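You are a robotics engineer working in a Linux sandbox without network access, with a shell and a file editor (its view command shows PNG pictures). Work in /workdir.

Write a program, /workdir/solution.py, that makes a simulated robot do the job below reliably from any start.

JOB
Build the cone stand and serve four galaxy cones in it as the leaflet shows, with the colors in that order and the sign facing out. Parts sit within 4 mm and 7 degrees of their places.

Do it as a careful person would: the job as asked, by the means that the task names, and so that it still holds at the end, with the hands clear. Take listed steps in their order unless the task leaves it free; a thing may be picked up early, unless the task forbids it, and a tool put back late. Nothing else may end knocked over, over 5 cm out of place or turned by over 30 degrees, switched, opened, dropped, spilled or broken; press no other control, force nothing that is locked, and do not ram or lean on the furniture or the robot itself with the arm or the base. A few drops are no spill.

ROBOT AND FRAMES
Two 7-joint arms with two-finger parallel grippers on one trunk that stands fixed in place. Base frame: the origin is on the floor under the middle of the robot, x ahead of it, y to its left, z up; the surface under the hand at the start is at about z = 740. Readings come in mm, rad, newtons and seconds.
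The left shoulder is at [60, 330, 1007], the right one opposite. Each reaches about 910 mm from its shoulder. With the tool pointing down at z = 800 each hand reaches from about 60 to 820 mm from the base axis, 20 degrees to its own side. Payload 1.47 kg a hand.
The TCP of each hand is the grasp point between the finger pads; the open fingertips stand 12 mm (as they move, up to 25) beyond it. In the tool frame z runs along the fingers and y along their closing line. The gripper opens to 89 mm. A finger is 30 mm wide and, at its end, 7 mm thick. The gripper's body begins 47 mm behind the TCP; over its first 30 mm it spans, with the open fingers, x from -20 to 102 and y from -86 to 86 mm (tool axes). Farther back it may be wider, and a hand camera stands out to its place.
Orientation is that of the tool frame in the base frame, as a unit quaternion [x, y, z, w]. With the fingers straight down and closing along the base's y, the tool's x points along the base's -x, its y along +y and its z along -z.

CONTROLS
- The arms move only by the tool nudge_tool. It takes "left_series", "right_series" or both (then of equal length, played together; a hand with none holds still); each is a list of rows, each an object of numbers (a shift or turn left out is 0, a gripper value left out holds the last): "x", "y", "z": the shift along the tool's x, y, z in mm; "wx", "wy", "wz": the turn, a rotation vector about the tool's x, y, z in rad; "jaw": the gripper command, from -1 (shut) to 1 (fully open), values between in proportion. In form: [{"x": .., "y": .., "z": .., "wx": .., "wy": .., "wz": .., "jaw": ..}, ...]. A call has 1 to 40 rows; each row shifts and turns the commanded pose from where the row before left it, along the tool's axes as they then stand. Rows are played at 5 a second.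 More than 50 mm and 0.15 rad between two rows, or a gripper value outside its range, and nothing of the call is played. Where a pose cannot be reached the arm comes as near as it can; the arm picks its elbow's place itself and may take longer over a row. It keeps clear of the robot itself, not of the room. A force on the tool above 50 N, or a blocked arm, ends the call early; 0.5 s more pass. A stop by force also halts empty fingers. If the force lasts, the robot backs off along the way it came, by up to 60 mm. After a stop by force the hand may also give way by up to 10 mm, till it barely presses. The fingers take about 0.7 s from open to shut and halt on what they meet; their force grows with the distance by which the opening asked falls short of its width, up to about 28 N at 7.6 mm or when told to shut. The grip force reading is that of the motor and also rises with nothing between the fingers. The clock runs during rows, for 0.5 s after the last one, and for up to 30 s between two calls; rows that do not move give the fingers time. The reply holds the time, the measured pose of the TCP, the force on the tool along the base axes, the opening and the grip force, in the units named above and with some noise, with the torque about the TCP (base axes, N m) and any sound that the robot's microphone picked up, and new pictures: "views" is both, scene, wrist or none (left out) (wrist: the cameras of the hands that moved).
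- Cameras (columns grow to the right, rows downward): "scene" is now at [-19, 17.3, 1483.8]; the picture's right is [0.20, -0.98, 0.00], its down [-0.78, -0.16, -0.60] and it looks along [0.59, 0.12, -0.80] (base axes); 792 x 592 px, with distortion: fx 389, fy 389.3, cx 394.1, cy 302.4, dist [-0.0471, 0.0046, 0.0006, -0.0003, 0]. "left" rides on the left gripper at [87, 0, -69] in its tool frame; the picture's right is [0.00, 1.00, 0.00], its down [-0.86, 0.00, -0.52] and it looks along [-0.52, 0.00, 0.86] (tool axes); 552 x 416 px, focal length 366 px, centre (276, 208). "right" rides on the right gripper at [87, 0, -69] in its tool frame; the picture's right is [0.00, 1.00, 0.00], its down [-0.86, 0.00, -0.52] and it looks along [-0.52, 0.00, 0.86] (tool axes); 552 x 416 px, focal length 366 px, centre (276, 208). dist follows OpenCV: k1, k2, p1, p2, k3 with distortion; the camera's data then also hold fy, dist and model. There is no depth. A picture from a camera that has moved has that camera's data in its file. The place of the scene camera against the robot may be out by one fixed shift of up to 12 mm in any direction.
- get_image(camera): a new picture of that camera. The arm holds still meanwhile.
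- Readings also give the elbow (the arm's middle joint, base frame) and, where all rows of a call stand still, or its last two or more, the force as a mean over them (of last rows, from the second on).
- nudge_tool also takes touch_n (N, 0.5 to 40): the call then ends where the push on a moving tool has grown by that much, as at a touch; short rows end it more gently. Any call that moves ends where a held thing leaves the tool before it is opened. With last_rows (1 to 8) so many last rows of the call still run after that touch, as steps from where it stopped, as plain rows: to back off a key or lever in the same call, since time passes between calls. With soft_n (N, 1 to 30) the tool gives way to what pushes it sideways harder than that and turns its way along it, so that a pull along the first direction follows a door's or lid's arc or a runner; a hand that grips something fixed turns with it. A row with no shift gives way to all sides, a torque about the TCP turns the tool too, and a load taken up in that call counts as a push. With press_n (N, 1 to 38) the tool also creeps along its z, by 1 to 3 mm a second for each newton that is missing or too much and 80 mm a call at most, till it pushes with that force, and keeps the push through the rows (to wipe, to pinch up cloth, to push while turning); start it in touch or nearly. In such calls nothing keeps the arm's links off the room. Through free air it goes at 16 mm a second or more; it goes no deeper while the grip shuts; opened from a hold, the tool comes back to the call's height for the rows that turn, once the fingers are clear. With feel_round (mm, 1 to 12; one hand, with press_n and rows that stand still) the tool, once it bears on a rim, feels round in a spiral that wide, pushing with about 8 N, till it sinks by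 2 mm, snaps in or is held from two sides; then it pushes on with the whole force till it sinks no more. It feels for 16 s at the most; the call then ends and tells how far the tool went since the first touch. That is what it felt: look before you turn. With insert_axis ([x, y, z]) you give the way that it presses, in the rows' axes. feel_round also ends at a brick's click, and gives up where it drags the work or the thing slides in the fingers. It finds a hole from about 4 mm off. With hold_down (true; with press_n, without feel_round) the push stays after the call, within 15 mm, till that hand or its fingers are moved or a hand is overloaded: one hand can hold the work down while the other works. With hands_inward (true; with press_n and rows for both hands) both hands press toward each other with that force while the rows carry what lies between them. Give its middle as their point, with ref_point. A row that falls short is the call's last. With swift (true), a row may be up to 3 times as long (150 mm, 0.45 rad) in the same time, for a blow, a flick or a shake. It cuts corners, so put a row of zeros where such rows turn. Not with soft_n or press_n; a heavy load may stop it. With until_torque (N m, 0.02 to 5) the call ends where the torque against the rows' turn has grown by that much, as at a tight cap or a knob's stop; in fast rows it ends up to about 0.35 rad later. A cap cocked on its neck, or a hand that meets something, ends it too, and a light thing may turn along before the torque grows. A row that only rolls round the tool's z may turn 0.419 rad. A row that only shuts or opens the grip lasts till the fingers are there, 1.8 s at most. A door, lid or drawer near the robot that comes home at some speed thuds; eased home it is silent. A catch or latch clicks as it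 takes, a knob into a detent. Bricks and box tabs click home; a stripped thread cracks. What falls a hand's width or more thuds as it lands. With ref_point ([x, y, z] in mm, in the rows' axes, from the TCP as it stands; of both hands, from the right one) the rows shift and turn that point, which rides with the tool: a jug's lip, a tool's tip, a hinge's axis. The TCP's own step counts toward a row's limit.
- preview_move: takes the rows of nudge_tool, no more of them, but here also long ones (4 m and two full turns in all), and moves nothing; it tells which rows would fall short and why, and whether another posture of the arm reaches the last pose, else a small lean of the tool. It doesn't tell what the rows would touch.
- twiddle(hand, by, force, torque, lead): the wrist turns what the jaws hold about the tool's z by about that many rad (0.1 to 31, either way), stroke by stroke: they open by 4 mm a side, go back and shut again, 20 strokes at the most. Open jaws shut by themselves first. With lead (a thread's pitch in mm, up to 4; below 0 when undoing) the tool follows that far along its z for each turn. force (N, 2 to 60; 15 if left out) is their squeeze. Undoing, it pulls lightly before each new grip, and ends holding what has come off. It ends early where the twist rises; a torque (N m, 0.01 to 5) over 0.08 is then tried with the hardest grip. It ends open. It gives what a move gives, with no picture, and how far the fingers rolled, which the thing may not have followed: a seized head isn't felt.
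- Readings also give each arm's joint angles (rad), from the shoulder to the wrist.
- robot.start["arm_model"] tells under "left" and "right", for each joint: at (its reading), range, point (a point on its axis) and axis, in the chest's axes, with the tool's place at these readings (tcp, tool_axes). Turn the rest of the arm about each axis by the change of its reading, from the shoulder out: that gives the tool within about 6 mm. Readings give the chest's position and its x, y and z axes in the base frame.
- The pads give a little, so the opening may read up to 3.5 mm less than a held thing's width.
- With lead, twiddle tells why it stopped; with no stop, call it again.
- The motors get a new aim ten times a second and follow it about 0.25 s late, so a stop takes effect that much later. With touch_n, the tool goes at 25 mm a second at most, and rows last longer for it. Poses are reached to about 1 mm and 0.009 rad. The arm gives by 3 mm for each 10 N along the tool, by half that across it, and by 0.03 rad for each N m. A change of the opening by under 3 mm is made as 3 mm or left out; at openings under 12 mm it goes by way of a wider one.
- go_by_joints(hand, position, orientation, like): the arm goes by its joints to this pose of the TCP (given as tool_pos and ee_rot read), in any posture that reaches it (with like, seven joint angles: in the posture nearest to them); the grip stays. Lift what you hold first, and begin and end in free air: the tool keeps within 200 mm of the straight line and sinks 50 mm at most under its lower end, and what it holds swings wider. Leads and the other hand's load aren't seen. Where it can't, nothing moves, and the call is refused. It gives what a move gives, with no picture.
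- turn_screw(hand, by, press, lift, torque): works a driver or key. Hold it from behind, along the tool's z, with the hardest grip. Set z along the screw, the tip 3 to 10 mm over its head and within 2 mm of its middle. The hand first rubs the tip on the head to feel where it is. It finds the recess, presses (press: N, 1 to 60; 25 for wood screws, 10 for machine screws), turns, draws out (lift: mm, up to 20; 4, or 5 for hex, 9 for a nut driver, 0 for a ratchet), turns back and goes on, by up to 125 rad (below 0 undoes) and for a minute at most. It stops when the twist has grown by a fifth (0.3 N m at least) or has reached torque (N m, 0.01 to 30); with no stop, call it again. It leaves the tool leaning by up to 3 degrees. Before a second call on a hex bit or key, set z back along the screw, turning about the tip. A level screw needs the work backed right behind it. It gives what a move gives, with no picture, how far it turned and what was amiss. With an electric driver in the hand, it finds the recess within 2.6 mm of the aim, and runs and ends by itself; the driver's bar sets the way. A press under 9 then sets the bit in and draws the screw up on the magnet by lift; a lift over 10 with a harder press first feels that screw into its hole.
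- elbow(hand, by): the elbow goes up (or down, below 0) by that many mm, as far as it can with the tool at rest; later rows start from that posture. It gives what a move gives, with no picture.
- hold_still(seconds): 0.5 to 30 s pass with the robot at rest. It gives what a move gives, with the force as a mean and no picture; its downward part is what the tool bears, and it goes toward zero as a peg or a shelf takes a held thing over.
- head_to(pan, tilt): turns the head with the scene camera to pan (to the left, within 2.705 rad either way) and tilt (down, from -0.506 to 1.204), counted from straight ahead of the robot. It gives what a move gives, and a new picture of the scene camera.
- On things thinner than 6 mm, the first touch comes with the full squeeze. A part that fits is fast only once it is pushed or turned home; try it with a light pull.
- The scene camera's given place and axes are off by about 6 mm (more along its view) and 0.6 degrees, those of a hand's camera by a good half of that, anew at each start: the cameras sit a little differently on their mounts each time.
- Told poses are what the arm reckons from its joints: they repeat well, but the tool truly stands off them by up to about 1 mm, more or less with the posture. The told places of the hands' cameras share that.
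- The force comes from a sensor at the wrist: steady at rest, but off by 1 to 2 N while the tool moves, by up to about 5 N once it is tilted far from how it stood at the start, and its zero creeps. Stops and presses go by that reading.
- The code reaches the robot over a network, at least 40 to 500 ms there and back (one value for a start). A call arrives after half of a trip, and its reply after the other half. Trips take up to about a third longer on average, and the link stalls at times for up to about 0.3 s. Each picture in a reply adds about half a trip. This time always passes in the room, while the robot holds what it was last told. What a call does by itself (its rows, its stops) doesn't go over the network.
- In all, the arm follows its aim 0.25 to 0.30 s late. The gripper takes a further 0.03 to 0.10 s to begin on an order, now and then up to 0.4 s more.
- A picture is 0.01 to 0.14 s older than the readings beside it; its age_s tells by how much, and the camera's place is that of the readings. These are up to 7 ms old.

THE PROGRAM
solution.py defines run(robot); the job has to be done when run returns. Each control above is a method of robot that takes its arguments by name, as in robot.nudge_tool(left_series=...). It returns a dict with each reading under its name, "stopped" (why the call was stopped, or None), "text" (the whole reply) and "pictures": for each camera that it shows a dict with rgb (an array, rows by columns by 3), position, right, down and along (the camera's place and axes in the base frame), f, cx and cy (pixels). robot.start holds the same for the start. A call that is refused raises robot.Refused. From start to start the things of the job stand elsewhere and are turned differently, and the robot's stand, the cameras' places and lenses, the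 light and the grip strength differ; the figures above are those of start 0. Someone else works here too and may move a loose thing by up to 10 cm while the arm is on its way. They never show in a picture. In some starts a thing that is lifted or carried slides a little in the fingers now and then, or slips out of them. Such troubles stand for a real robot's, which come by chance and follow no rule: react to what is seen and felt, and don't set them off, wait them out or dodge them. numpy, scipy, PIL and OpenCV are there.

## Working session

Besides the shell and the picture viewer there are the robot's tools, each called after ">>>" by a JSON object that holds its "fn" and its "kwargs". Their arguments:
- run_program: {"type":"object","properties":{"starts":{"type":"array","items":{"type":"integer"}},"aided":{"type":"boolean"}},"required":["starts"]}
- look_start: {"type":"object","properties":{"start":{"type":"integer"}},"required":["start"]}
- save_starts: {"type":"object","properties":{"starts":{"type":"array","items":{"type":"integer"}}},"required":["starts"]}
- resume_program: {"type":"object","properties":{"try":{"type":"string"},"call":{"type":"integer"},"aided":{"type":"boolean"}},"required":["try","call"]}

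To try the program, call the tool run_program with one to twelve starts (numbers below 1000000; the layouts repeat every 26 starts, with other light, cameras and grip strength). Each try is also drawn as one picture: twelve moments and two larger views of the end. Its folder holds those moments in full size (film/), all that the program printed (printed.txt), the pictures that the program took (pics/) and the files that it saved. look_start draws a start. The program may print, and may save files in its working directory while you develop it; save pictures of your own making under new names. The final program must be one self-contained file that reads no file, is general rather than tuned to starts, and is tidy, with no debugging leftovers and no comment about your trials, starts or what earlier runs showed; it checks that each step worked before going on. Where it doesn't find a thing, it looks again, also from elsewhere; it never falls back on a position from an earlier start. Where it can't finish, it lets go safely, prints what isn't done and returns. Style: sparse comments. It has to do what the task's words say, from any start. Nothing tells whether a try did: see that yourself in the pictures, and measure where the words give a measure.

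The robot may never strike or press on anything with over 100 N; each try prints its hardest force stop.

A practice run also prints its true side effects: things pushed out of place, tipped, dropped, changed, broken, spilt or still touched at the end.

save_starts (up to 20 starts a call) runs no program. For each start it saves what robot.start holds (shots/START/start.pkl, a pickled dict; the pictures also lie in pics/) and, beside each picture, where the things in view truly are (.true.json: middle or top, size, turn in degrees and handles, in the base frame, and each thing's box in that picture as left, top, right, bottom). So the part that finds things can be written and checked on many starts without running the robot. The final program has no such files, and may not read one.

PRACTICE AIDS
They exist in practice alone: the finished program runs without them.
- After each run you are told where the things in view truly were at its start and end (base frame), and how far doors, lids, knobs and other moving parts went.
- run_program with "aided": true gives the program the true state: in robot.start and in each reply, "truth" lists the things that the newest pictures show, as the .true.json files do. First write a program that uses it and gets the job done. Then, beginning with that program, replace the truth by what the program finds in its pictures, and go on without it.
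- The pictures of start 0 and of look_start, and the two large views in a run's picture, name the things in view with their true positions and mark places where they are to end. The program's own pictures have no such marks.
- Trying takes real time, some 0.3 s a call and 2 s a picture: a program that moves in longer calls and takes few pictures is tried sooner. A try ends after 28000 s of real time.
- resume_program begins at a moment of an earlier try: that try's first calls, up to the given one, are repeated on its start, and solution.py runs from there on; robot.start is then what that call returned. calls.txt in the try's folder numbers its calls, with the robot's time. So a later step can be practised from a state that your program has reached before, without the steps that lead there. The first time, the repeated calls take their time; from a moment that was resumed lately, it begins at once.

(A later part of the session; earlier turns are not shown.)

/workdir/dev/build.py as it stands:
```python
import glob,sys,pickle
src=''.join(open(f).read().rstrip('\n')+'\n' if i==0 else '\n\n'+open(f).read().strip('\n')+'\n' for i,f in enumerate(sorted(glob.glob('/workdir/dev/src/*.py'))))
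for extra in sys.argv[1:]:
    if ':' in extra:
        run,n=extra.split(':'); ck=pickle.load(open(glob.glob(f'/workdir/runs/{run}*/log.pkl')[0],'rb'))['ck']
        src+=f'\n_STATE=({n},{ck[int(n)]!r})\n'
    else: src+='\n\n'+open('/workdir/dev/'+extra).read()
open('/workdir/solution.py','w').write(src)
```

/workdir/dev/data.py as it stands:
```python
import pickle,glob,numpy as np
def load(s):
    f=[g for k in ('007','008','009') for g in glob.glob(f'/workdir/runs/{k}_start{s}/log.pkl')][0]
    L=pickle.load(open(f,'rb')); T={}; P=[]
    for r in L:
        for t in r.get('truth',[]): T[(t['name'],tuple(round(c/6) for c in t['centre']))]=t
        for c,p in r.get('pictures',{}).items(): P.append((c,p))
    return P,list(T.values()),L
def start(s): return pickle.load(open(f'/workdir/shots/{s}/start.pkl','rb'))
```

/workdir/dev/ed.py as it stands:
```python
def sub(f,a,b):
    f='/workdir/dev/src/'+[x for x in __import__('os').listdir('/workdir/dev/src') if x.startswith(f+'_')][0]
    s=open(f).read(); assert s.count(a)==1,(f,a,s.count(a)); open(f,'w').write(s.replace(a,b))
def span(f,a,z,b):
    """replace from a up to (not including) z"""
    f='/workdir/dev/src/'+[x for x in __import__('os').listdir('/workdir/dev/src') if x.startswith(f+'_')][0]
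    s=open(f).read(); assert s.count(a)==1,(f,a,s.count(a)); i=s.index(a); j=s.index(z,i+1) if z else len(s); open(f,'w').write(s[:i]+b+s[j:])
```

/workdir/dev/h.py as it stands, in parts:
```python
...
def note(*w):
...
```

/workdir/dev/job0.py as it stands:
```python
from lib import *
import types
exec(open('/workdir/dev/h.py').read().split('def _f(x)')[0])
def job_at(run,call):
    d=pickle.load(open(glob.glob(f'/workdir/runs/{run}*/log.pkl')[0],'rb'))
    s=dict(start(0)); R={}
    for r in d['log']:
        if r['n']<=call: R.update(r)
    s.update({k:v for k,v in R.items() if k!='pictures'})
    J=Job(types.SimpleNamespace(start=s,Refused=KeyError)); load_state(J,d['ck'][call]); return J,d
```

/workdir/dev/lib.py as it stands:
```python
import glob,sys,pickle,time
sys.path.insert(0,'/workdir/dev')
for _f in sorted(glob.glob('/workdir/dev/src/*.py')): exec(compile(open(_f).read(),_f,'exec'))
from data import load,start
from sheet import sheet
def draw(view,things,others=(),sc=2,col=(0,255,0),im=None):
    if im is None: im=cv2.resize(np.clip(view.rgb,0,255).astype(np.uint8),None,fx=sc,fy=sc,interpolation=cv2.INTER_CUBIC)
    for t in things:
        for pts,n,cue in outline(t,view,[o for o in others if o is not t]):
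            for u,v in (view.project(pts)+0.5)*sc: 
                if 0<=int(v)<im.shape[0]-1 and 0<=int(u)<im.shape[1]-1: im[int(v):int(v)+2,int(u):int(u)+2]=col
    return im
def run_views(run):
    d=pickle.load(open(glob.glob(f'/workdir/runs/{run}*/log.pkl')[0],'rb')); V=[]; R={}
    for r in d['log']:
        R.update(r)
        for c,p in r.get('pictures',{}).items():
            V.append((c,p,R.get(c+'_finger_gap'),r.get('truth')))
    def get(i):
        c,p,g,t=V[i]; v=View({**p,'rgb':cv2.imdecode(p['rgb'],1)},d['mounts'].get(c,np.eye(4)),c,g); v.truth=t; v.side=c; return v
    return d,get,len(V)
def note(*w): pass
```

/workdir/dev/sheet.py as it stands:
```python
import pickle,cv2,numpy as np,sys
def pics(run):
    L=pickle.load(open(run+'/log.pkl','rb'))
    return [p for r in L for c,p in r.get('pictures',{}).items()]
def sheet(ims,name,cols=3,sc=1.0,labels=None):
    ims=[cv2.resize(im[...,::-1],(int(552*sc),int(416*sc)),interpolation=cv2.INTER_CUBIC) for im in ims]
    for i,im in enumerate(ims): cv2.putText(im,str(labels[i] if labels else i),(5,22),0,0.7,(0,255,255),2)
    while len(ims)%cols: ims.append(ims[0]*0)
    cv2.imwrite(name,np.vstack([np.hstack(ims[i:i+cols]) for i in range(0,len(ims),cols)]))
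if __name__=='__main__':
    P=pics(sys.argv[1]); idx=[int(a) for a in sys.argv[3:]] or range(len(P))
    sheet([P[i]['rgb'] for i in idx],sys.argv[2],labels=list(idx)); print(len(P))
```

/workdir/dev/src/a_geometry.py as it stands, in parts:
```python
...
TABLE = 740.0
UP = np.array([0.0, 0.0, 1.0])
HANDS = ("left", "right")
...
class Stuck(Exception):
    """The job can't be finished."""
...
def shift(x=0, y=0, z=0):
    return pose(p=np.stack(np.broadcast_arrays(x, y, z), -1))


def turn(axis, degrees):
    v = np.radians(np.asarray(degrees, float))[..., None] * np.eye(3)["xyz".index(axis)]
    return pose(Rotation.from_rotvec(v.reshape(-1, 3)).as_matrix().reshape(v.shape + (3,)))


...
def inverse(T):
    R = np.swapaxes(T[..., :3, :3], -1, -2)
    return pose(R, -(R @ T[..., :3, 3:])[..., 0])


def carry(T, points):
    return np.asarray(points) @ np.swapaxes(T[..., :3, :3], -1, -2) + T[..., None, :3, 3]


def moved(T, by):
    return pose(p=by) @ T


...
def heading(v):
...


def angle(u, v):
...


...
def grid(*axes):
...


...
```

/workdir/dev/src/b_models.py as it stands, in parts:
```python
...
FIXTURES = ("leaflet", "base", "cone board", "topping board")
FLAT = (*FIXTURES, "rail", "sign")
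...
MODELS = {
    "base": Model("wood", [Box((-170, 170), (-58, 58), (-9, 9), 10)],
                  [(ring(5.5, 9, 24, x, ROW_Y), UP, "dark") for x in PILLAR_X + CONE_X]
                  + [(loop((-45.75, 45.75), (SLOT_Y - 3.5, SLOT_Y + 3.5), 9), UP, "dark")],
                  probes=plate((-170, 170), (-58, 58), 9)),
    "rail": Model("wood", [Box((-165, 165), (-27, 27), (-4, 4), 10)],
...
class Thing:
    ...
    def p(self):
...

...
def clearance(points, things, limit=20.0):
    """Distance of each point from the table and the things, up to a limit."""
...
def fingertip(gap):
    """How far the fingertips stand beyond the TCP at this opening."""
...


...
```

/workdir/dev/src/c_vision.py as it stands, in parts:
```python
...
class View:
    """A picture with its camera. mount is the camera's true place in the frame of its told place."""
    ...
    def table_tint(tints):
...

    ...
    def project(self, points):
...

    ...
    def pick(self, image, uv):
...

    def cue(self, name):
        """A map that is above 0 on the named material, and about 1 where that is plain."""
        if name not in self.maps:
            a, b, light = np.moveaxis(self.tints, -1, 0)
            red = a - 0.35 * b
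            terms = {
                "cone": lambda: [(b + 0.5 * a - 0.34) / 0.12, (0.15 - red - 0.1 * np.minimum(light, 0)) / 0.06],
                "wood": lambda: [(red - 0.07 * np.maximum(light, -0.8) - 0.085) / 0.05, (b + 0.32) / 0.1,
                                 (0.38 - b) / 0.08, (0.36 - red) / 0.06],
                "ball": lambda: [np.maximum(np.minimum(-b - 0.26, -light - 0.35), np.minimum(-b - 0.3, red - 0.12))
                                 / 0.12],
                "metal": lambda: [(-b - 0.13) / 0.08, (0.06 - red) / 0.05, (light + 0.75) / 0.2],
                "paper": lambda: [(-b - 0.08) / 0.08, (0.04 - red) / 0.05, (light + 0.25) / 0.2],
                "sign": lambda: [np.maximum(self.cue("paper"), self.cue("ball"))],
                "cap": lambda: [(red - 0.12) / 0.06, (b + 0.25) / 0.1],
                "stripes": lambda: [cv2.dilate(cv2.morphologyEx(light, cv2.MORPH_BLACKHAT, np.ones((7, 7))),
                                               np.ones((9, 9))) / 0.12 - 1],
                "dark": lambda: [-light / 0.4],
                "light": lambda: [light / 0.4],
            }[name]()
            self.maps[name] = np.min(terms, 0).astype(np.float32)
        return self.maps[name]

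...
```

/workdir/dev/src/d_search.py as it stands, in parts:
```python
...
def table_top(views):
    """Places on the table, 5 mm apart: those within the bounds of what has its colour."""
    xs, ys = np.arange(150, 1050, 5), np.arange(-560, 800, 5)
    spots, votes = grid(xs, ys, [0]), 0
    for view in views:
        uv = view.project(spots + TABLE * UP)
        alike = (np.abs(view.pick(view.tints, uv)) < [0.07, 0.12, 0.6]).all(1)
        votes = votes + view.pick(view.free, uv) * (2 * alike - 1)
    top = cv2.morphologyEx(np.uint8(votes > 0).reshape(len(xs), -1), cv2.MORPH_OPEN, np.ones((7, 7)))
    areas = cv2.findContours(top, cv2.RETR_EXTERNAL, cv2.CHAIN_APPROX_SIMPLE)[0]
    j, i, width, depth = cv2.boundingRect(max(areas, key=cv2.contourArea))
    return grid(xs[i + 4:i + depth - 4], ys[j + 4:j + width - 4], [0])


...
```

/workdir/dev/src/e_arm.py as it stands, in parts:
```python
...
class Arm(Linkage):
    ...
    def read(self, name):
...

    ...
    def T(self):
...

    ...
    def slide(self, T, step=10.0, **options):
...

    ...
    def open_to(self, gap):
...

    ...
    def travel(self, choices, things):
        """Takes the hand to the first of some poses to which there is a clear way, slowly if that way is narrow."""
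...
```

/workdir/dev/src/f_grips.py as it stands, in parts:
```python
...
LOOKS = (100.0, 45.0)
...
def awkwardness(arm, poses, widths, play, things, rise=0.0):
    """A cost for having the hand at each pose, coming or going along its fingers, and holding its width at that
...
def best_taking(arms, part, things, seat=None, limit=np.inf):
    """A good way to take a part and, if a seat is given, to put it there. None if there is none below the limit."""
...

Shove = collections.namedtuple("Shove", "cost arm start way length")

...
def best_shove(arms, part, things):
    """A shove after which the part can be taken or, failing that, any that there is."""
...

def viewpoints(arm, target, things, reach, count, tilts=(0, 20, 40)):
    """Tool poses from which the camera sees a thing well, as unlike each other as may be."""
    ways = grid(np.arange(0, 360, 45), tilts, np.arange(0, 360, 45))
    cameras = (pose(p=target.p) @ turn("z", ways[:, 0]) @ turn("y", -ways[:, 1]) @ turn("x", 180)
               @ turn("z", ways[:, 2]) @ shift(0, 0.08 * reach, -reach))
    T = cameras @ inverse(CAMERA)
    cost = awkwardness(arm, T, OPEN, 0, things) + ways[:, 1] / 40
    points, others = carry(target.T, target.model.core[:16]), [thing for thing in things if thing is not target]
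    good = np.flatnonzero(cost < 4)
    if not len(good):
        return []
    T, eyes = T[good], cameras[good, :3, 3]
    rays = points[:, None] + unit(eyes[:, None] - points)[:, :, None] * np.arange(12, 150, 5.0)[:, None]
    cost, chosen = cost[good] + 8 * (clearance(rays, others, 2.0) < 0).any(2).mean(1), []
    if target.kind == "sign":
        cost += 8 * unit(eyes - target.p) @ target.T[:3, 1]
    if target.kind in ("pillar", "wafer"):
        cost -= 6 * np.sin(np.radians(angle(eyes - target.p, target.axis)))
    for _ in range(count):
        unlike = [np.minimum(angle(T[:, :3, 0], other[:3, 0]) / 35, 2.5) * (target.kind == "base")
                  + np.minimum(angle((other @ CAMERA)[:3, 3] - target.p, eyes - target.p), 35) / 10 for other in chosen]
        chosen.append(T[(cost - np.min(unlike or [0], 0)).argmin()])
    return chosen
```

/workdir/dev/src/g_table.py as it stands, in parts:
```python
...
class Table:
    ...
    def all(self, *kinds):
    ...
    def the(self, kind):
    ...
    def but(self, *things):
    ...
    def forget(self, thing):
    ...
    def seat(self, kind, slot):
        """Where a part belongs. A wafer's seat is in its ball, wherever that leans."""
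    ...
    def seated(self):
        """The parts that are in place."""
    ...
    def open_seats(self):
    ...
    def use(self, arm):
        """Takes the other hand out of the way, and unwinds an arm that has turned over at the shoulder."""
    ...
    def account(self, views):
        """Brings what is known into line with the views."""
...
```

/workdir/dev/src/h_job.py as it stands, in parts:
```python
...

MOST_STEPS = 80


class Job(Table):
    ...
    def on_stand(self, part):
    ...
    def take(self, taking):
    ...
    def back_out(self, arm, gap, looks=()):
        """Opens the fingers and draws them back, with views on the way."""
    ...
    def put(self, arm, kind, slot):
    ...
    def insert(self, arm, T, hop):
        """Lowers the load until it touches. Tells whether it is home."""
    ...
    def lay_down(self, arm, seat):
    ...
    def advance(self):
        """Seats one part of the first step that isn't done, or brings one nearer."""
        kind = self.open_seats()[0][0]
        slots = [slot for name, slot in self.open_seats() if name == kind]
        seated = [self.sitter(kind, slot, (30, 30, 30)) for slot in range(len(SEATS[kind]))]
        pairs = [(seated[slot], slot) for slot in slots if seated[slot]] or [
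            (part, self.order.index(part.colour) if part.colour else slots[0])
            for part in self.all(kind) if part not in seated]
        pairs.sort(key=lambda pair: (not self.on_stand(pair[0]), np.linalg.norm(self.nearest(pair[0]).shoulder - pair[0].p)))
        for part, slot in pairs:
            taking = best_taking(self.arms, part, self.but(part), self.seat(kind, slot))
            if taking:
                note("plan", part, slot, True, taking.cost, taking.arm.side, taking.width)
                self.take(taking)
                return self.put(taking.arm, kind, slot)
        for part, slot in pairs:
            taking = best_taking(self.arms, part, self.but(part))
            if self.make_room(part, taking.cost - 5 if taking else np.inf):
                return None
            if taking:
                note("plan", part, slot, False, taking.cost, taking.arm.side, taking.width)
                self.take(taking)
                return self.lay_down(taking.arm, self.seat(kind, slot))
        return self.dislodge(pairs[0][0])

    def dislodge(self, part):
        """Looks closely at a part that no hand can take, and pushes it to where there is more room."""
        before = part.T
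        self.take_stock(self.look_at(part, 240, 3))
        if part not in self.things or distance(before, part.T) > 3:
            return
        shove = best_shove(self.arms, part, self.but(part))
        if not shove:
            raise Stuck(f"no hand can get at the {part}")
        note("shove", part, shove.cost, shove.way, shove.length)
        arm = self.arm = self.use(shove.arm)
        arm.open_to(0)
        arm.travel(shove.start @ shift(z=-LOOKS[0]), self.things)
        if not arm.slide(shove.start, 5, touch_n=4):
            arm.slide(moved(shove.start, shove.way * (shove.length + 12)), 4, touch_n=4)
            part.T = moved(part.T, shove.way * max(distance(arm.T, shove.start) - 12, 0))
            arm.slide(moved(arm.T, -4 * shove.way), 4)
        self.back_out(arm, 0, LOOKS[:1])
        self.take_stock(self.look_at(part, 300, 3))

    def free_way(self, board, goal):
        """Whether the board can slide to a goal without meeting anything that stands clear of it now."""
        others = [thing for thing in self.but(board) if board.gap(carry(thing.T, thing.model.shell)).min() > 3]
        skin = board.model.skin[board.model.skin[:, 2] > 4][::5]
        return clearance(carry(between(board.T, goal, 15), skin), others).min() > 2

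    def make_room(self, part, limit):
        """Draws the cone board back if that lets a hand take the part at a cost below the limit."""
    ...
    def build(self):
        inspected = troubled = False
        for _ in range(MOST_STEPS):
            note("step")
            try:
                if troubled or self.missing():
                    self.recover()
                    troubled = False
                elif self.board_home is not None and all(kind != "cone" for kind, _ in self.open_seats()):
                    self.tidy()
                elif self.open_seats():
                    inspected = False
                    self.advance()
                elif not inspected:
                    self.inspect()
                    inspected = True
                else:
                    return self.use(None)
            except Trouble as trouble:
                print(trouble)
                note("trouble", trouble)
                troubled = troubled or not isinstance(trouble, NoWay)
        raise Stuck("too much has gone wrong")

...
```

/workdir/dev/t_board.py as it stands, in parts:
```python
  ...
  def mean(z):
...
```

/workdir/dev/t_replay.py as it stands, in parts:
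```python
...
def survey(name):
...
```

View /tmp/a.png

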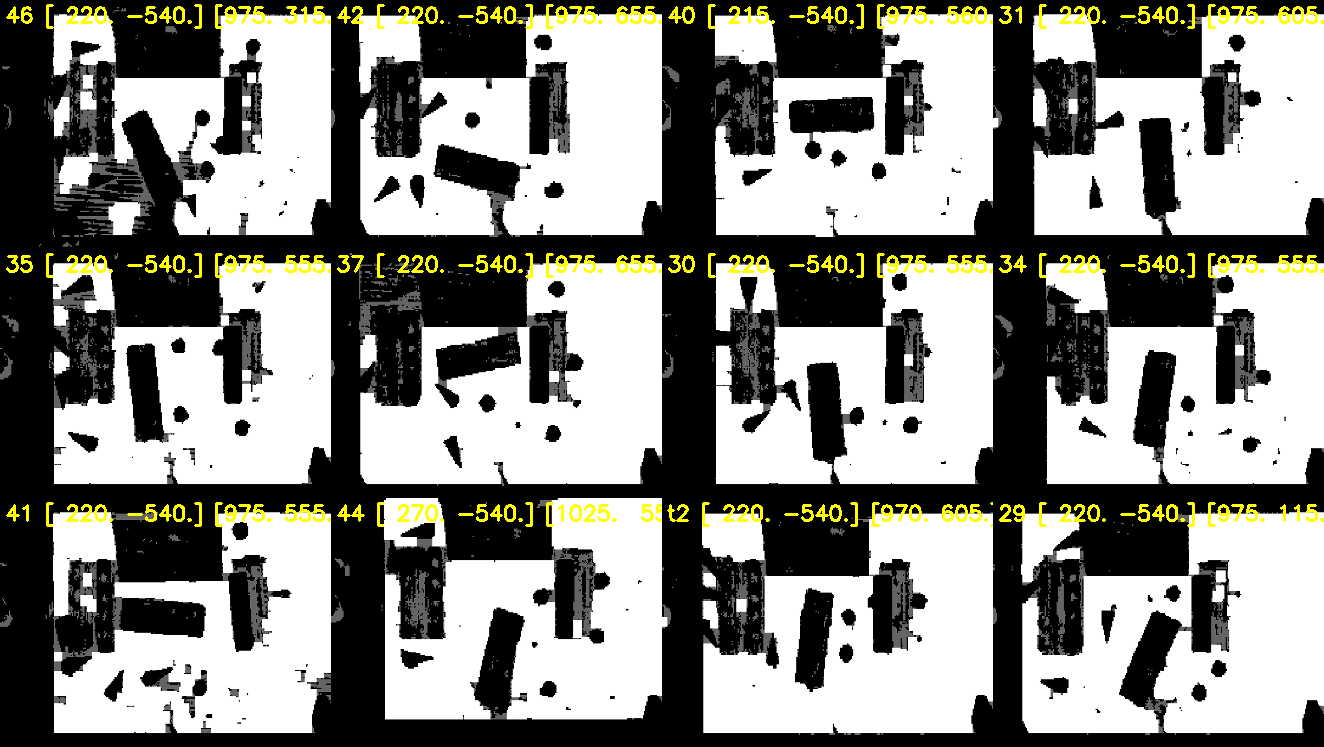

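```bash
cd /workdir/dev; export OMP_NUM_THREADS=1 OPENBLAS_NUM_THREADS=1; cat > /tmp/e.py <<'E'
import sys; sys.path.insert(0,'/workdir/dev')
from ed import *
sub('d','''    j, i, width, depth = cv2.boundingRect(max(areas, key=cv2.contourArea))
''','''    j, i, width, depth = cv2.boundingRect(np.vstack([area for area in areas if cv2.contourArea(area) > 150]))
''')
span('f','''Shove = collections''','''def viewpoints(''','''Shove = collections.namedtuple("Shove", "cost arm start way length pressed")


def shoves(arm, part, things, top):
    """Ways to move a part to more room with shut fingers: from behind or, if it is flat, pressing on it."""
    points = carry(part.T, part.model.skin)
    low, high = points[:, 2].min(), points[:, 2].max()
    points = points[::1 + len(points) // 300]
    least = np.minimum(clearance(points, things), 3) - 2
    leans = np.vstack([[0, 0], grid(range(0, 360, 45), (25, 45, 60, 75))])
    slants = (turn("z", leans[:, :1]) @ turn("y", leans[:, 1:]) @ turn("z", -leans[:, :1])
              @ turn("z", range(0, 360, 90)) @ turn("x", 180)).reshape(-1, 4, 4)
    tips = moved(slants, np.abs(slants[:, 2, :2]) @ [[0, 0, 15.5], [0, 0, 7]]) @ shift(z=-fingertip(0))

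    def unease(by):
        footprint = (points + by) * [1, 1, 0] + UP * (TABLE + 4)
        room = min(thing.gap(footprint).min() for thing in things)
        brink = np.minimum(footprint - top.min(0), top.max(0) - footprint)[:, :2].min()
        return (np.maximum([35 - room, 80 - brink, np.linalg.norm(part.p + by - arm.shoulder) - 740], 0) / [2, 3, 8]).sum()

    for azimuth, pressed in itertools.product(range(0, 360, 15), (False, True)[:1 + (part.kind in FLAT and high < low + 35)]):
        middle = shift(*part.p[:2]) @ turn("z", azimuth)
        way, local, gap = middle[:3, 0], carry(inverse(middle), points), 0 if pressed else 10
        clear = (clearance(points + np.arange(5, 161, 5)[:, None, None] * way, things) > least).all(1)
        farthest = 5 * np.cumprod(clear).sum()
        if farthest < 20:
            continue
        spots = [(0, 0, high + 3)] if pressed else [
            (local[np.abs(local[:, 1] - aside) < 16, 0].min() - 21, aside, z)
            for aside in (0, *np.percentile(local[:, 1], [20, 80])) for z in (low + 2.5, (low + high) / 2)]
        poses = np.concatenate([middle @ shift(*spot) @ tips for spot in spots])
        cost = np.repeat([0 if pressed else abs(aside) / 6 + (z - low) / 5 for _, aside, z in spots], len(tips))
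        cost = cost + 6 * poses[:, 2, 2] + awkwardness(arm, poses, 0, 0, [*things, part])
        for length in range(10 - gap, farthest + 1, 10):
            poses, cost = poses[cost < np.inf], cost[cost < np.inf]
            if not len(poses):
                break
            there = cost + awkwardness(arm, moved(poses, (length + gap) * way), 0, 0, things)
            cost[there == np.inf] = np.inf
            if length >= 20 and there.min() < np.inf:
                yield Shove(there.min() + length / 30 + unease(length * way), arm, poses[there.argmin()], way,
                            length + gap, pressed)


''')
span('h','''        shove = best_shove(''','''    def free_way(''','''        shove = min((shove for arm in self.arms for shove in shoves(arm, part, self.but(part), self.top)),
                    key=lambda shove: shove.cost, default=None)
        if not shove:
            raise Stuck(f"no hand can get at the {part}")
        note("shove", part, shove.cost, shove.way, shove.length, shove.pressed)
        arm = self.arm = self.use(shove.arm)
        arm.open_to(0)
        arm.travel(shove.start @ shift(z=-LOOKS[0]), self.things)
        blocked = arm.slide(shove.start, 5, touch_n=4)
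        if shove.pressed:
            arm.slide(moved(arm.T, UP * -25), 2, touch_n=3)
            arm.slide(moved(arm.T, shove.way * shove.length), 3, press_n=6, insert_axis=(-arm.T[2, :3]).tolist())
        elif not blocked:
            arm.slide(moved(arm.T, shove.way * shove.length), 4, touch_n=4)
        part.T = moved(part.T, (arm.T - shove.start)[:3, 3] * [1, 1, 0])
        self.forget(part)
        arm.slide(moved(arm.T, 4 * (UP if shove.pressed else -shove.way)), 4)
        self.back_out(arm, 0, LOOKS[:1])

''')
span('h','''        for part, slot in pairs:
            taking = best_taking(self.arms, part, self.but(part), self.seat''','''    def dislodge(''','''        for part in self.but(*self.seated(), *self.all(kind, *FIXTURES)):
            if self.on_stand(part) or any(self.blocks(part, kind, slot) for slot in slots):
                return self.relay([(part, 0)])
        for part, slot in pairs:
            taking = best_taking(self.arms, part, self.but(part), self.seat(kind, slot))
            if taking:
                note("plan", part, slot, True, taking.cost, taking.arm.side, taking.width)
                self.take(taking)
                return self.put(taking.arm, kind, slot)
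        return self.relay(pairs)

    def blocks(self, part, kind, slot):
        """Whether a part lies in the way of another one down to its seat."""
        column = carry(moved(self.seat(kind, slot), UP * [[0], [30], [60]]), MODELS[kind].shell)
        return part.gap(column).min() < 2

    def relay(self, pairs):
        """Brings one of some parts to a place from which it can be taken to its seat."""
        for part, slot in pairs:
            taking = best_taking(self.arms, part, self.but(part))
            if self.make_room(part, taking.cost - 5 if taking else np.inf):
                return None
            if taking:
                note("plan", part, slot, False, taking.cost, taking.arm.side, taking.width)
                self.take(taking)
                return self.lay_down(taking.arm, self.seat(part.kind, slot))
        return self.dislodge(pairs[0][0])

''')
sub('h','''MOST_STEPS = 80
''','''MOST_STEPS, MOST_IN_VAIN = 80, 16
''')
sub('h','''        inspected = troubled = False
        for _ in range(MOST_STEPS):
            note("step")
''','''        inspected, troubled, left = False, False, []
        for _ in range(MOST_STEPS):
            note("step")
            left.append(len(self.open_seats()))
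            if len(left) > MOST_IN_VAIN and np.diff(left)[-MOST_IN_VAIN:].min() >= 0:
                break
''')
E
python3 /tmp/e.py; cat > t_tmp.py <<'E'
from job0 import *
for run,call in (('037_start31',113),('037_start31',144),('037_start40',113),('037_start42',158),('037_start35',121)):
    J,d=job_at(run,call); p=J.the('sign'); t0=time.time()
    S=sorted((s for a in J.arms for s in shoves(a,p,J.but(p),J.top)),key=lambda s:s.cost)
    print(run,p.p.round(),len(S),round(time.time()-t0),[(round(s.cost,1),s.arm.side[0],int(heading(s.way)),s.length,s.pressed,int(angle(s.start[:3,2],-UP))) for s in S[:3]])
E
python3 t_tmp.py; python3 t_replay.py 037
```

```text
037_start31 [ 761. -176.  763.] 34 3 [(np.float64(6.9), 'r', -90, 160, True, 24), (np.float64(8.7), 'r', -90, 150, True, 24), (np.float64(9.5), 'r', -90, 130, True, 24)]
037_start31 [ 761. -201.  763.] 3 1 [(np.float64(16.9), 'r', -90, 20, True, 24), (np.float64(19.5), 'r', -90, 30, False, 24), (np.float64(54.9), 'l', -90, 30, False, 45)]
037_start40 [710. -13. 754.] 216 21 [(np.float64(11.2), 'l', 75, 90, True, 24), (np.float64(11.9), 'r', -59, 50, True, 24), (np.float64(12.1), 'l', 75, 80, True, 24)]
037_start42 [ 825. -121.  753.] 115 9 [(np.float64(9.7), 'r', -90, 140, True, 24), (np.float64(9.9), 'r', -90, 150, True, 24), (np.float64(10.1), 'r', -90, 160, True, 24)]
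037_start35 [663. 105. 746.] 182 14 [(np.float64(-1.0), 'l', -149, 90, True, 24), (np.float64(-0.7), 'l', -149, 100, True, 24), (np.float64(-0.3), 'l', -149, 110, True, 24)]
037_start31 48s miss[] maybe[]
037_start35 47s miss[] maybe[]
037_start40 48s miss[] maybe[]
037_start42 46s miss[] maybe[]
037_start46 46s miss['cone'] maybe[] cone66
```

>>> {"fn": "save_starts", "kwargs": {"starts": [100,101,102,103,104,105,106,107,108,109,110,111,112,113,114,115,116,117,118,119]}}

```text
shots/100: start.pkl, pics/000_scene.true.json, pics/000_right.true.json, pics/000_left.true.json
shots/101: start.pkl, pics/000_scene.true.json, pics/000_right.true.json, pics/000_left.true.json
shots/102: start.pkl, pics/000_scene.true.json, pics/000_right.true.json, pics/000_left.true.json
shots/103: start.pkl, pics/000_scene.true.json, pics/000_right.true.json, pics/000_left.true.json
shots/104: start.pkl, pics/000_scene.true.json, pics/000_right.true.json, pics/000_left.true.json
shots/105: start.pkl, pics/000_scene.true.json, pics/000_right.true.json, pics/000_left.true.json
shots/106: start.pkl, pics/000_scene.true.json, pics/000_right.true.json, pics/000_left.true.json
shots/107: start.pkl, pics/000_scene.true.json, pics/000_right.true.json, pics/000_left.true.json
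shots/108: start.pkl, pics/000_scene.true.json, pics/000_right.true.json, pics/000_left.true.json
shots/109: start.pkl, pics/000_scene.true.json, pics/000_right.true.json, pics/000_left.true.json
shots/110: start.pkl, pics/000_scene.true.json, pics/000_right.true.json, pics/000_left.true.json
shots/111: start.pkl, pics/000_scene.true.json, pics/000_right.true.json, pics/000_left.true.json
shots/112: start.pkl, pics/000_scene.true.json, pics/000_right.true.json, pics/000_left.true.json
shots/113: start.pkl, pics/000_scene.true.json, pics/000_right.true.json, pics/000_left.true.json
shots/114: start.pkl, pics/000_scene.true.json, pics/000_right.true.json, pics/000_left.true.json
shots/115: start.pkl, pics/000_scene.true.json, pics/000_right.true.json, pics/000_left.true.json
shots/116: start.pkl, pics/000_scene.true.json, pics/000_right.true.json, pics/000_left.true.json
shots/117: start.pkl, pics/000_scene.true.json, pics/000_right.true.json, pics/000_left.true.json
shots/118: start.pkl, pics/000_scene.true.json, pics/000_right.true.json, pics/000_left.true.json
shots/119: start.pkl, pics/000_scene.true.json, pics/000_right.true.json, pics/000_left.true.json
```

```bash
cd /workdir/dev; export OMP_NUM_THREADS=1 OPENBLAS_NUM_THREADS=1; cat > t_light.py <<'E'
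from lib import *
for s in sys.argv[1:]:
    S=pickle.load(open(f'/workdir/shots/{s}/start.pkl','rb')); o=f'{s}:'
    for c in HANDS:
        rgb=S['pictures'][c]['rgb'].astype(np.float32); log=np.log(cv2.GaussianBlur(rgb,(0,0),1)+4); t=np.dstack([log[...,0]-log[...,1],log[...,1]-log[...,2],log[...,1]]); m=View.table_tint(t)
        o+=f' {m[0]:.2f} {m[1]:.2f} {np.exp(m[2]):.0f} c{(rgb[...,0]>250).mean()*100:.0f} |'
    print(o,end='   ')
E
python3 t_light.py $(seq 100 119) 0 1 2 3; cat > t_tmp.py <<'E'
from t_replay import *
J,V,L,T=survey('037_start46'); J.account(V); print([t.p.round() for t in J.all('cone')])
x=[t for t in T if 'waffle' in t['name'] and min(np.linalg.norm(c.p-t['centre']) for c in J.all('cone'))>20][0]; print(x)
ims=[];lab=[]
for i,v in enumerate(V):
    uv=v.project(np.array(x['centre']))
    if v.pick(v.free,uv): 
        print(i,v.pick(v.rgb,uv).round(),v.pick(v.tints,uv).round(2),v.pick(v.cue('cone'),uv).round(1),'table',v.pick(v.rgb,uv+[25,25]).round(),v.pick(v.tints,uv+[25,25]).round(2))
E
python3 t_tmp.py
```

```text
100: 0.27 0.45 145 c4 | 0.25 0.46 180 c6 |   101: 0.27 0.47 122 c0 | 0.29 0.50 125 c0 |   102: 0.21 0.49 157 c0 | 0.24 0.50 145 c0 |   103: 0.22 0.45 144 c0 | 0.23 0.46 154 c0 |   104: 0.22 0.50 157 c3 | 0.23 0.49 175 c1 |   105: 0.25 0.49 143 c0 | 0.26 0.47 133 c0 |   106: 0.27 0.51 124 c0 | 0.29 0.51 141 c0 |   107: 0.28 0.48 149 c0 | 0.25 0.45 171 c3 |   108: 0.26 0.50 128 c0 | 0.23 0.46 149 c0 |   109: 0.26 0.49 121 c0 | 0.26 0.48 158 c0 |   110: 0.23 0.44 149 c1 | 0.23 0.43 149 c0 |   111: 0.24 0.47 152 c1 | 0.24 0.48 183 c11 |   112: 0.29 0.48 125 c0 | 0.21 0.45 132 c0 |   113: 0.20 0.43 145 c0 | 0.19 0.39 160 c0 |   114: 0.25 0.50 126 c0 | 0.22 0.47 164 c0 |   115: 0.25 0.48 163 c1 | 0.24 0.47 175 c5 |   116: 0.18 0.45 186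 c10 | 0.21 0.47 153 c0 |   117: 0.22 0.43 141 c0 | 0.20 0.40 156 c0 |   118: 0.20 0.43 142 c0 | 0.25 0.46 179 c20 |   119: 0.24 0.45 130 c0 | 0.21 0.43 132 c0 |   0: 0.23 0.46 135 c0 | 0.23 0.43 146 c0 |   1: 0.23 0.46 152 c0 | 0.20 0.46 137 c0 |   2: 0.20 0.48 168 c1 | 0.20 0.45 171 c1 |   3: 0.25 0.51 151 c0 | 0.24 0.49 140 c0 |   [array([707., 559., 755.]), array([873., 442., 755.]), array([401., 373., 755.])]
{'name': 'waffle cone', 'centre': [479.0, 552.0, 754.0], 'size': [51.0, 51.0, 115.0], 'yaw': 86.0, 'tilt': 78, 'foot_top_z': [718.0, 791.0]}
0 [246. 212. 102.] [-0.06  0.28  0.12] -0.7 table [250. 196. 126.] [0.03 0.03 0.03]
1 [249. 187.  89.] [0.02 0.27 0.32] -0.5 table [226. 181. 126.] [-0.04 -0.09  0.28]
6 [255. 234. 122.] [-0.13  0.2   0.2 ] -1.7 table [210. 157.  92.] [ 0.06  0.07 -0.18]
15 [170. 128.  75.] [ 0.08  0.13 -0.08] -1.4 table [148. 115.  71.] [ 0.04  0.05 -0.15]
```

>>> {"fn": "save_starts", "kwargs": {"starts": [120,121,122,123,124,125,126,127,128,129,130,131,132,133,134,135,136,137,138,139]}}

```text
shots/120: start.pkl, pics/000_scene.true.json, pics/000_right.true.json, pics/000_left.true.json
shots/121: start.pkl, pics/000_scene.true.json, pics/000_right.true.json, pics/000_left.true.json
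shots/122: start.pkl, pics/000_scene.true.json, pics/000_right.true.json, pics/000_left.true.json
shots/123: start.pkl, pics/000_scene.true.json, pics/000_right.true.json, pics/000_left.true.json
shots/124: start.pkl, pics/000_scene.true.json, pics/000_right.true.json, pics/000_left.true.json
shots/125: start.pkl, pics/000_scene.true.json, pics/000_right.true.json, pics/000_left.true.json
shots/126: start.pkl, pics/000_scene.true.json, pics/000_right.true.json, pics/000_left.true.json
shots/127: start.pkl, pics/000_scene.true.json, pics/000_right.true.json, pics/000_left.true.json
shots/128: start.pkl, pics/000_scene.true.json, pics/000_right.true.json, pics/000_left.true.json
shots/129: start.pkl, pics/000_scene.true.json, pics/000_right.true.json, pics/000_left.true.json
shots/130: start.pkl, pics/000_scene.true.json, pics/000_right.true.json, pics/000_left.true.json
shots/131: start.pkl, pics/000_scene.true.json, pics/000_right.true.json, pics/000_left.true.json
shots/132: start.pkl, pics/000_scene.true.json, pics/000_right.true.json, pics/000_left.true.json
shots/133: start.pkl, pics/000_scene.true.json, pics/000_right.true.json, pics/000_left.true.json
shots/134: start.pkl, pics/000_scene.true.json, pics/000_right.true.json, pics/000_left.true.json
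shots/135: start.pkl, pics/000_scene.true.json, pics/000_right.true.json, pics/000_left.true.json
shots/136: start.pkl, pics/000_scene.true.json, pics/000_right.true.json, pics/000_left.true.json
shots/137: start.pkl, pics/000_scene.true.json, pics/000_right.true.json, pics/000_left.true.json
shots/138: start.pkl, pics/000_scene.true.json, pics/000_right.true.json, pics/000_left.true.json
shots/139: start.pkl, pics/000_scene.true.json, pics/000_right.true.json, pics/000_left.true.json
```

>>> {"fn": "save_starts", "kwargs": {"starts": [140,141,142,143,144,145,146,147,148,149,150,151,152,153,154,155,156,157,158,159]}}

```text
shots/140: start.pkl, pics/000_scene.true.json, pics/000_right.true.json, pics/000_left.true.json
shots/141: start.pkl, pics/000_scene.true.json, pics/000_right.true.json, pics/000_left.true.json
shots/142: start.pkl, pics/000_scene.true.json, pics/000_right.true.json, pics/000_left.true.json
shots/143: start.pkl, pics/000_scene.true.json, pics/000_right.true.json, pics/000_left.true.json
shots/144: start.pkl, pics/000_scene.true.json, pics/000_right.true.json, pics/000_left.true.json
shots/145: start.pkl, pics/000_scene.true.json, pics/000_right.true.json, pics/000_left.true.json
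shots/146: start.pkl, pics/000_scene.true.json, pics/000_right.true.json, pics/000_left.true.json
shots/147: start.pkl, pics/000_scene.true.json, pics/000_right.true.json, pics/000_left.true.json
shots/148: start.pkl, pics/000_scene.true.json, pics/000_right.true.json, pics/000_left.true.json
shots/149: start.pkl, pics/000_scene.true.json, pics/000_right.true.json, pics/000_left.true.json
shots/150: start.pkl, pics/000_scene.true.json, pics/000_right.true.json, pics/000_left.true.json
shots/151: start.pkl, pics/000_scene.true.json, pics/000_right.true.json, pics/000_left.true.json
shots/152: start.pkl, pics/000_scene.true.json, pics/000_right.true.json, pics/000_left.true.json
shots/153: start.pkl, pics/000_scene.true.json, pics/000_right.true.json, pics/000_left.true.json
shots/154: start.pkl, pics/000_scene.true.json, pics/000_right.true.json, pics/000_left.true.json
shots/155: start.pkl, pics/000_scene.true.json, pics/000_right.true.json, pics/000_left.true.json
shots/156: start.pkl, pics/000_scene.true.json, pics/000_right.true.json, pics/000_left.true.json
shots/157: start.pkl, pics/000_scene.true.json, pics/000_right.true.json, pics/000_left.true.json
shots/158: start.pkl, pics/000_scene.true.json, pics/000_right.true.json, pics/000_left.true.json
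shots/159: start.pkl, pics/000_scene.true.json, pics/000_right.true.json, pics/000_left.true.json
```

```bash
cd /workdir/dev; export OMP_NUM_THREADS=1 OPENBLAS_NUM_THREADS=1; python3 t_light.py $(seq 100 159) | python3 -c "
import sys,re,numpy as np
R=[]
for m in re.finditer(r'(\d+): (\S+) (\S+) (\d+) c(\d+) \| (\S+) (\S+) (\d+) c(\d+)',sys.stdin.read()):
    g=list(map(float,m.groups())); R+=[[g[0],0,*g[1:5]],[g[0],1,*g[5:]]]
R=np.array(R)
for j,n in ((2,'a'),(3,'b'),(4,'G'),(5,'clip')):
    o=R[R[:,j].argsort()]; f=lambda r:f'{int(r[0])}{\"LR\"[int(r[1])]}(l{int(r[0])%26})={r[j]:g}'
    print(n,'low',*map(f,o[:4]),'high',*map(f,o[-6:]))
"
```

```text
a low 150L(l20)=0.14 145R(l15)=0.16 123R(l19)=0.17 134R(l4)=0.17 high 106R(l2)=0.29 112L(l8)=0.29 136L(l6)=0.29 156L(l0)=0.3 152R(l22)=0.32 136R(l6)=0.33
b low 121R(l17)=0.38 150L(l20)=0.38 155L(l25)=0.39 113R(l9)=0.39 high 106L(l2)=0.51 106R(l2)=0.51 156L(l0)=0.51 151R(l21)=0.51 124L(l20)=0.52 142R(l12)=0.52
G low 151L(l21)=113 144L(l14)=114 109L(l5)=121 126L(l22)=121 high 100R(l22)=180 139L(l9)=181 111R(l7)=183 116L(l12)=186 140R(l10)=186 121R(l17)=202
clip low 101R(l23)=0 101L(l23)=0 102R(l24)=0 102L(l24)=0 high 111R(l7)=11 141L(l11)=11 140R(l10)=14 118R(l14)=20 139L(l9)=20 121R(l17)=44
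```

```bash
cd /workdir/dev; export OMP_NUM_THREADS=1 OPENBLAS_NUM_THREADS=1; cat > /tmp/e.py <<'E'
import sys; sys.path.insert(0,'/workdir/dev')
from ed import *
sub('c','''            red = a - 0.35 * b
''','''            red, glare = a - 0.35 * b, np.clip((self.rgb[..., 0] - 220) / 30, 0, 1)
''')
sub('c','''                "cone": lambda: [(b + 0.5 * a - 0.34) / 0.12, (0.15 - red - 0.1 * np.minimum(light, 0)) / 0.06],
''','''                "cone": lambda: [(b + 0.5 * a - 0.34 + 0.22 * glare) / 0.12,
                                 (0.15 - red - 0.1 * np.minimum(light, 0)) / 0.06],
''')
E
python3 /tmp/e.py; python3 t_replay.py 037_start46; python3 build.py h.py
```

```text
037_start46 62s miss[] maybe[]
```

>>> {"fn": "run_program", "kwargs": {"starts": [121,139,150,151,136], "aided": true}}

```text
start 121: the program ran to its end; ended at 1628 s after 924 calls; force stops 0; side effects: none; picture: runs/041_start121/film.png
truly, at the start (base frame, mm): cone stand base middle [591.0, 206.0, 749.0], turned -86.0 degrees; galaxy sign middle [835.0, -116.0, 772.0], turned -87.0 degrees; stand pillar middle [464.0, 154.0, 782.0], turned -39.0 degrees; stand pillar middle [488.0, -23.0, 751.0], turned -108.0 degrees; holed rail middle [651.0, 471.0, 764.0], turned 0.0 degrees; waffle cone middle [605.0, 634.0, 754.0], turned 91.0 degrees; blue ice cream ball middle [613.0, -22.0, 767.0], turned 107.0 degrees; wafer roll middle [656.0, -158.0, 783.0], turned -87.0 degrees; waffle cone middle [345.0, 349.0, 754.0], turned 17.0 degrees; pink ice cream ball middle [427.0, -208.0, 762.0], turned -59.0 degrees; wafer roll middle [692.0, -156.0, 783.0], turned -87.0 degrees; waffle cone middle [875.0, 642.0, 754.0], turned 36.0 degrees; black ice cream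 ball middle [461.0, -69.0, 762.0], turned 147.0 degrees; wafer roll middle [728.0, -155.0, 783.0], turned -87.0 degrees; purple ice cream ball middle [461.0, 64.0, 762.0], turned -149.0 degrees; wafer roll middle [764.0, -153.0, 783.0], turned -87.0 degrees
truly, at the end (base frame, mm): cone stand base middle [591.0, 206.0, 749.0], turned -86.0 degrees; galaxy sign middle [549.0, 202.0, 774.0], turned -86.0 degrees; stand pillar middle [595.0, 354.0, 791.0], turned -15.0 degrees; stand pillar middle [615.0, 59.0, 791.0], turned 137.0 degrees; holed rail middle [605.0, 206.0, 828.0], turned -86.0 degrees; waffle cone middle [604.0, 240.0, 806.0], turned 159.0 degrees; blue ice cream ball middle [598.0, 306.0, 877.0], turned -102.0 degrees; wafer roll middle [598.0, 305.0, 912.0], turned -108.0 degrees; waffle cone middle [598.0, 307.0, 805.0], turned 76.0 degrees; pink ice cream ball middle [605.0, 237.0, 877.0], turned 38.0 degrees; wafer roll middle [605.0, 236.0, 912.0], turned -45.0 degrees; waffle cone middle [612.0, 105.0, 805.0], turned 99.0 degrees; black ice cream ball middle [606.0, 171.0, 877.0], turned -135.0 degrees; wafer roll middle [605.0, 171.0, 912.0], turned -61.0 degrees; waffle cone middle [607.0, 172.0, 805.0], turned 129.0 degrees; purple ice cream ball middle [612.0, 102.0, 877.0], turned -51.0 degrees
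the pink ball is no longer where it was
The stand is built and the four cones are served.

start 139: the program ran to its end; ended at 1305 s after 803 calls; force stops 0; side effects: none; picture: runs/041_start139/film.png
truly, at the start (base frame, mm): cone stand base middle [531.0, 202.0, 749.0], turned -173.0 degrees; galaxy sign middle [797.0, -215.0, 772.0], turned -90.0 degrees; stand pillar middle [603.0, -308.0, 782.0], turned 77.0 degrees; stand pillar middle [895.0, -259.0, 782.0], turned -136.0 degrees; holed rail middle [651.0, 371.0, 764.0], turned 0.0 degrees; waffle cone middle [362.0, 465.0, 754.0], turned -22.0 degrees; blue ice cream ball middle [688.0, -105.0, 766.0], turned 158.0 degrees; wafer roll middle [616.0, -248.0, 783.0], turned -90.0 degrees; waffle cone middle [523.0, 542.0, 754.0], turned 91.0 degrees; pink ice cream ball middle [451.0, 60.0, 762.0], turned -128.0 degrees; wafer roll middle [652.0, -248.0, 783.0], turned -90.0 degrees; waffle cone middle [900.0, 493.0, 754.0], turned 20.0 degrees; black ice cream ball middle [696.0, 61.0, 762.0], turned 169.0 degrees; wafer roll middle [688.0, -248.0, 783.0], turned -90.0 degrees; waffle cone middle [705.0, 555.0, 754.0], turned -45.0 degrees; purple ice cream ball middle [403.0, -197.0, 762.0], turned 49.0 degrees
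truly, at the end (base frame, mm): cone stand base middle [531.0, 202.0, 749.0], turned -173.0 degrees; galaxy sign middle [526.0, 244.0, 774.0], turned -173.0 degrees; stand pillar middle [386.0, 171.0, 791.0], turned -79.0 degrees; holed rail middle [533.0, 189.0, 828.0], turned 7.0 degrees; waffle cone middle [634.0, 202.0, 805.0], turned 78.0 degrees; blue ice cream ball middle [636.0, 204.0, 877.0], turned -97.0 degrees; wafer roll middle [635.0, 205.0, 912.0], turned -43.0 degrees; waffle cone middle [566.0, 193.0, 805.0], turned -180.0 degrees; pink ice cream ball middle [569.0, 192.0, 877.0], turned -166.0 degrees; wafer roll middle [569.0, 192.0, 912.0], turned -48.0 degrees; waffle cone middle [431.0, 176.0, 806.0], turned 62.0 degrees; black ice cream ball middle [501.0, 185.0, 877.0], turned -161.0 degrees; wafer roll middle [502.0, 186.0, 912.0], turned -53.0 degrees; waffle cone middle [499.0, 184.0, 805.0], turned 13.0 degrees; purple ice cream ball middle [434.0, 176.0, 877.0], turned 66.0 degrees; wafer roll middle [434.0, 177.0, 912.0], turned -39.0 degrees
the pillar didn't stay where it was put
The stand is built and the four cones are served.

start 150: the program ran to its end; ended at 1535 s after 873 calls; force stops 0; side effects: none; picture: runs/041_start150/film.png
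truly, at the start (base frame, mm): cone stand base middle [475.0, 172.0, 749.0], turned -153.0 degrees; galaxy sign middle [797.0, -215.0, 772.0], turned -90.0 degrees; stand pillar middle [386.0, -276.0, 782.0], turned -56.0 degrees; stand pillar middle [557.0, -5.0, 782.0], turned -132.0 degrees; holed rail middle [651.0, 371.0, 764.0], turned 0.0 degrees; waffle cone middle [707.0, 559.0, 754.0], turned 77.0 degrees; blue ice cream ball middle [526.0, -109.0, 767.0], turned -172.0 degrees; wafer roll middle [616.0, -248.0, 783.0], turned -90.0 degrees; waffle cone middle [401.0, 373.0, 754.0], turned -171.0 degrees; pink ice cream ball middle [620.0, -32.0, 762.0], turned -10.0 degrees; wafer roll middle [652.0, -248.0, 783.0], turned -90.0 degrees; waffle cone middle [479.0, 552.0, 754.0], turned 86.0 degrees; black ice cream ball middle [876.0, -237.0, 762.0], turned -90.0 degrees; wafer roll middle [688.0, -248.0, 783.0], turned -90.0 degrees; waffle cone middle [873.0, 442.0, 754.0], turned -175.0 degrees; purple ice cream ball middle [435.0, -54.0, 762.0], turned 133.0 degrees
truly, at the end (base frame, mm): cone stand base middle [475.0, 172.0, 749.0], turned -153.0 degrees; galaxy sign middle [455.0, 209.0, 774.0], turned -152.0 degrees; stand pillar middle [613.0, 227.0, 791.0], turned 161.0 degrees; stand pillar middle [350.0, 93.0, 791.0], turned -105.0 degrees; holed rail middle [482.0, 160.0, 828.0], turned 27.0 degrees; waffle cone middle [451.0, 143.0, 805.0], turned 44.0 degrees; blue ice cream ball middle [577.0, 206.0, 877.0], turned -144.0 degrees; wafer roll middle [579.0, 206.0, 912.0], turned -48.0 degrees; waffle cone middle [573.0, 206.0, 806.0], turned 75.0 degrees; pink ice cream ball middle [514.0, 178.0, 877.0], turned -118.0 degrees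; wafer roll middle [516.0, 179.0, 912.0], turned -48.0 degrees; waffle cone middle [512.0, 176.0, 806.0], turned 171.0 degrees; black ice cream ball middle [450.0, 141.0, 877.0], turned -73.0 degrees; wafer roll middle [450.0, 140.0, 912.0], turned -63.0 degrees; waffle cone middle [392.0, 113.0, 806.0], turned -78.0 degrees; purple ice cream ball middle [395.0, 112.0, 877.0], turned -151.0 degrees
the sign has to be taken another way
the pillar is no longer in the right hand
the rail is no longer where it was
The stand is built and the four cones are served.

start 151: the program ran to its end; ended at 1203 s after 833 calls; force stops 0; side effects: none; picture: runs/041_start151/film.png
truly, at the start (base frame, mm): cone stand base middle [650.0, 138.0, 749.0], turned -91.0 degrees; galaxy sign middle [797.0, -215.0, 772.0], turned -90.0 degrees; stand pillar middle [512.0, -164.0, 791.0], turned 18.0 degrees; stand pillar middle [763.0, -271.0, 788.0], turned 61.0 degrees; holed rail middle [591.0, 383.0, 764.0], turned -1.0 degrees; waffle cone middle [408.0, 223.0, 754.0], turned 74.0 degrees; blue ice cream ball middle [634.0, -110.0, 767.0], turned -11.0 degrees; wafer roll middle [616.0, -248.0, 783.0], turned -90.0 degrees; waffle cone middle [653.0, 552.0, 759.0], turned 163.0 degrees; pink ice cream ball middle [409.0, 98.0, 762.0], turned -61.0 degrees; wafer roll middle [652.0, -248.0, 783.0], turned -90.0 degrees; waffle cone middle [549.0, 557.0, 754.0], turned 104.0 degrees; black ice cream ball middle [921.0, -190.0, 762.0], turned -139.0 degrees; wafer roll middle [688.0, -248.0, 783.0], turned -90.0 degrees; waffle cone middle [802.0, 556.0, 754.0], turned 44.0 degrees; purple ice cream ball middle [488.0, -9.0, 762.0], turned 174.0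 degrees
truly, at the end (base frame, mm): cone stand base middle [650.0, 138.0, 749.0], turned -91.0 degrees; galaxy sign middle [608.0, 139.0, 774.0], turned -91.0 degrees; stand pillar middle [667.0, 286.0, 791.0], turned 47.0 degrees; stand pillar middle [662.0, -10.0, 791.0], turned 90.0 degrees; holed rail middle [665.0, 138.0, 828.0], turned -91.0 degrees; waffle cone middle [667.0, 241.0, 806.0], turned 74.0 degrees; blue ice cream ball middle [670.0, 243.0, 877.0], turned -14.0 degrees; wafer roll middle [672.0, 244.0, 912.0], turned -21.0 degrees; waffle cone middle [663.0, 104.0, 805.0], turned 155.0 degrees; pink ice cream ball middle [665.0, 175.0, 877.0], turned -157.0 degrees; wafer roll middle [666.0, 176.0, 912.0], turned -50.0 degrees; waffle cone middle [665.0, 172.0, 806.0], turned 149.0 degrees; black ice cream ball middle [662.0, 104.0, 877.0], turned -135.0 degrees; wafer roll middle [663.0, 104.0, 912.0], turned -56.0 degrees; waffle cone middle [663.0, 36.0, 806.0], turned 44.0 degrees; purple ice cream ball middle [666.0, 33.0, 877.0], turned 179.0 degrees
the wafer doesn't go in
The stand is built and the four cones are served.

start 136: the program ran to its end; ended at 1515 s after 806 calls; force stops 0; side effects: none; picture: runs/041_start136/film.png
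truly, at the start (base frame, mm): cone stand base middle [511.0, 140.0, 749.0], turned -40.0 degrees; galaxy sign middle [866.0, -238.0, 772.0], turned -94.0 degrees; stand pillar middle [494.0, -145.0, 782.0], turned -151.0 degrees; stand pillar middle [692.0, -58.0, 782.0], turned -83.0 degrees; holed rail middle [701.0, 371.0, 764.0], turned 0.0 degrees; waffle cone middle [384.0, 441.0, 754.0], turned 23.0 degrees; blue ice cream ball middle [405.0, -247.0, 762.0], turned 23.0 degrees; wafer roll middle [683.0, -257.0, 783.0], turned -94.0 degrees; waffle cone middle [734.0, 252.0, 754.0], turned 20.0 degrees; pink ice cream ball middle [503.0, -73.0, 762.0], turned 178.0 degrees; wafer roll middle [719.0, -260.0, 783.0], turned -94.0 degrees; waffle cone middle [704.0, 516.0, 764.0], turned 164.0 degrees; black ice cream ball middle [588.0, -83.0, 762.0], turned -89.0 degrees; wafer roll middle [755.0, -263.0, 783.0], turned -94.0 degrees; waffle cone middle [897.0, 490.0, 757.0], turned 64.0 degrees; purple ice cream ball middle [611.0, -199.0, 771.0], turned 139.0 degrees
truly, at the end (base frame, mm): cone stand base middle [511.0, 140.0, 749.0], turned -40.0 degrees; galaxy sign middle [483.0, 108.0, 774.0], turned -40.0 degrees; stand pillar middle [407.0, 246.0, 791.0], turned -112.0 degrees; stand pillar middle [633.0, 56.0, 791.0], turned -73.0 degrees; holed rail middle [520.0, 151.0, 828.0], turned -40.0 degrees; waffle cone middle [441.0, 216.0, 805.0], turned 158.0 degrees; blue ice cream ball middle [439.0, 217.0, 877.0], turned 3.0 degrees; wafer roll middle [438.0, 217.0, 912.0], turned -51.0 degrees; waffle cone middle [547.0, 128.0, 805.0], turned 154.0 degrees; pink ice cream ball middle [494.0, 170.0, 877.0], turned -122.0 degrees; wafer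 roll middle [494.0, 170.0, 912.0], turned -51.0 degrees; waffle cone middle [494.0, 172.0, 805.0], turned -166.0 degrees; black ice cream ball middle [548.0, 127.0, 877.0], turned -14.0 degrees; wafer roll middle [549.0, 126.0, 912.0], turned -55.0 degrees; waffle cone middle [597.0, 84.0, 805.0], turned 125.0 degrees; purple ice cream ball middle [595.0, 83.0, 877.0], turned 93.0 degrees
The stand is built and the four cones are served.
```

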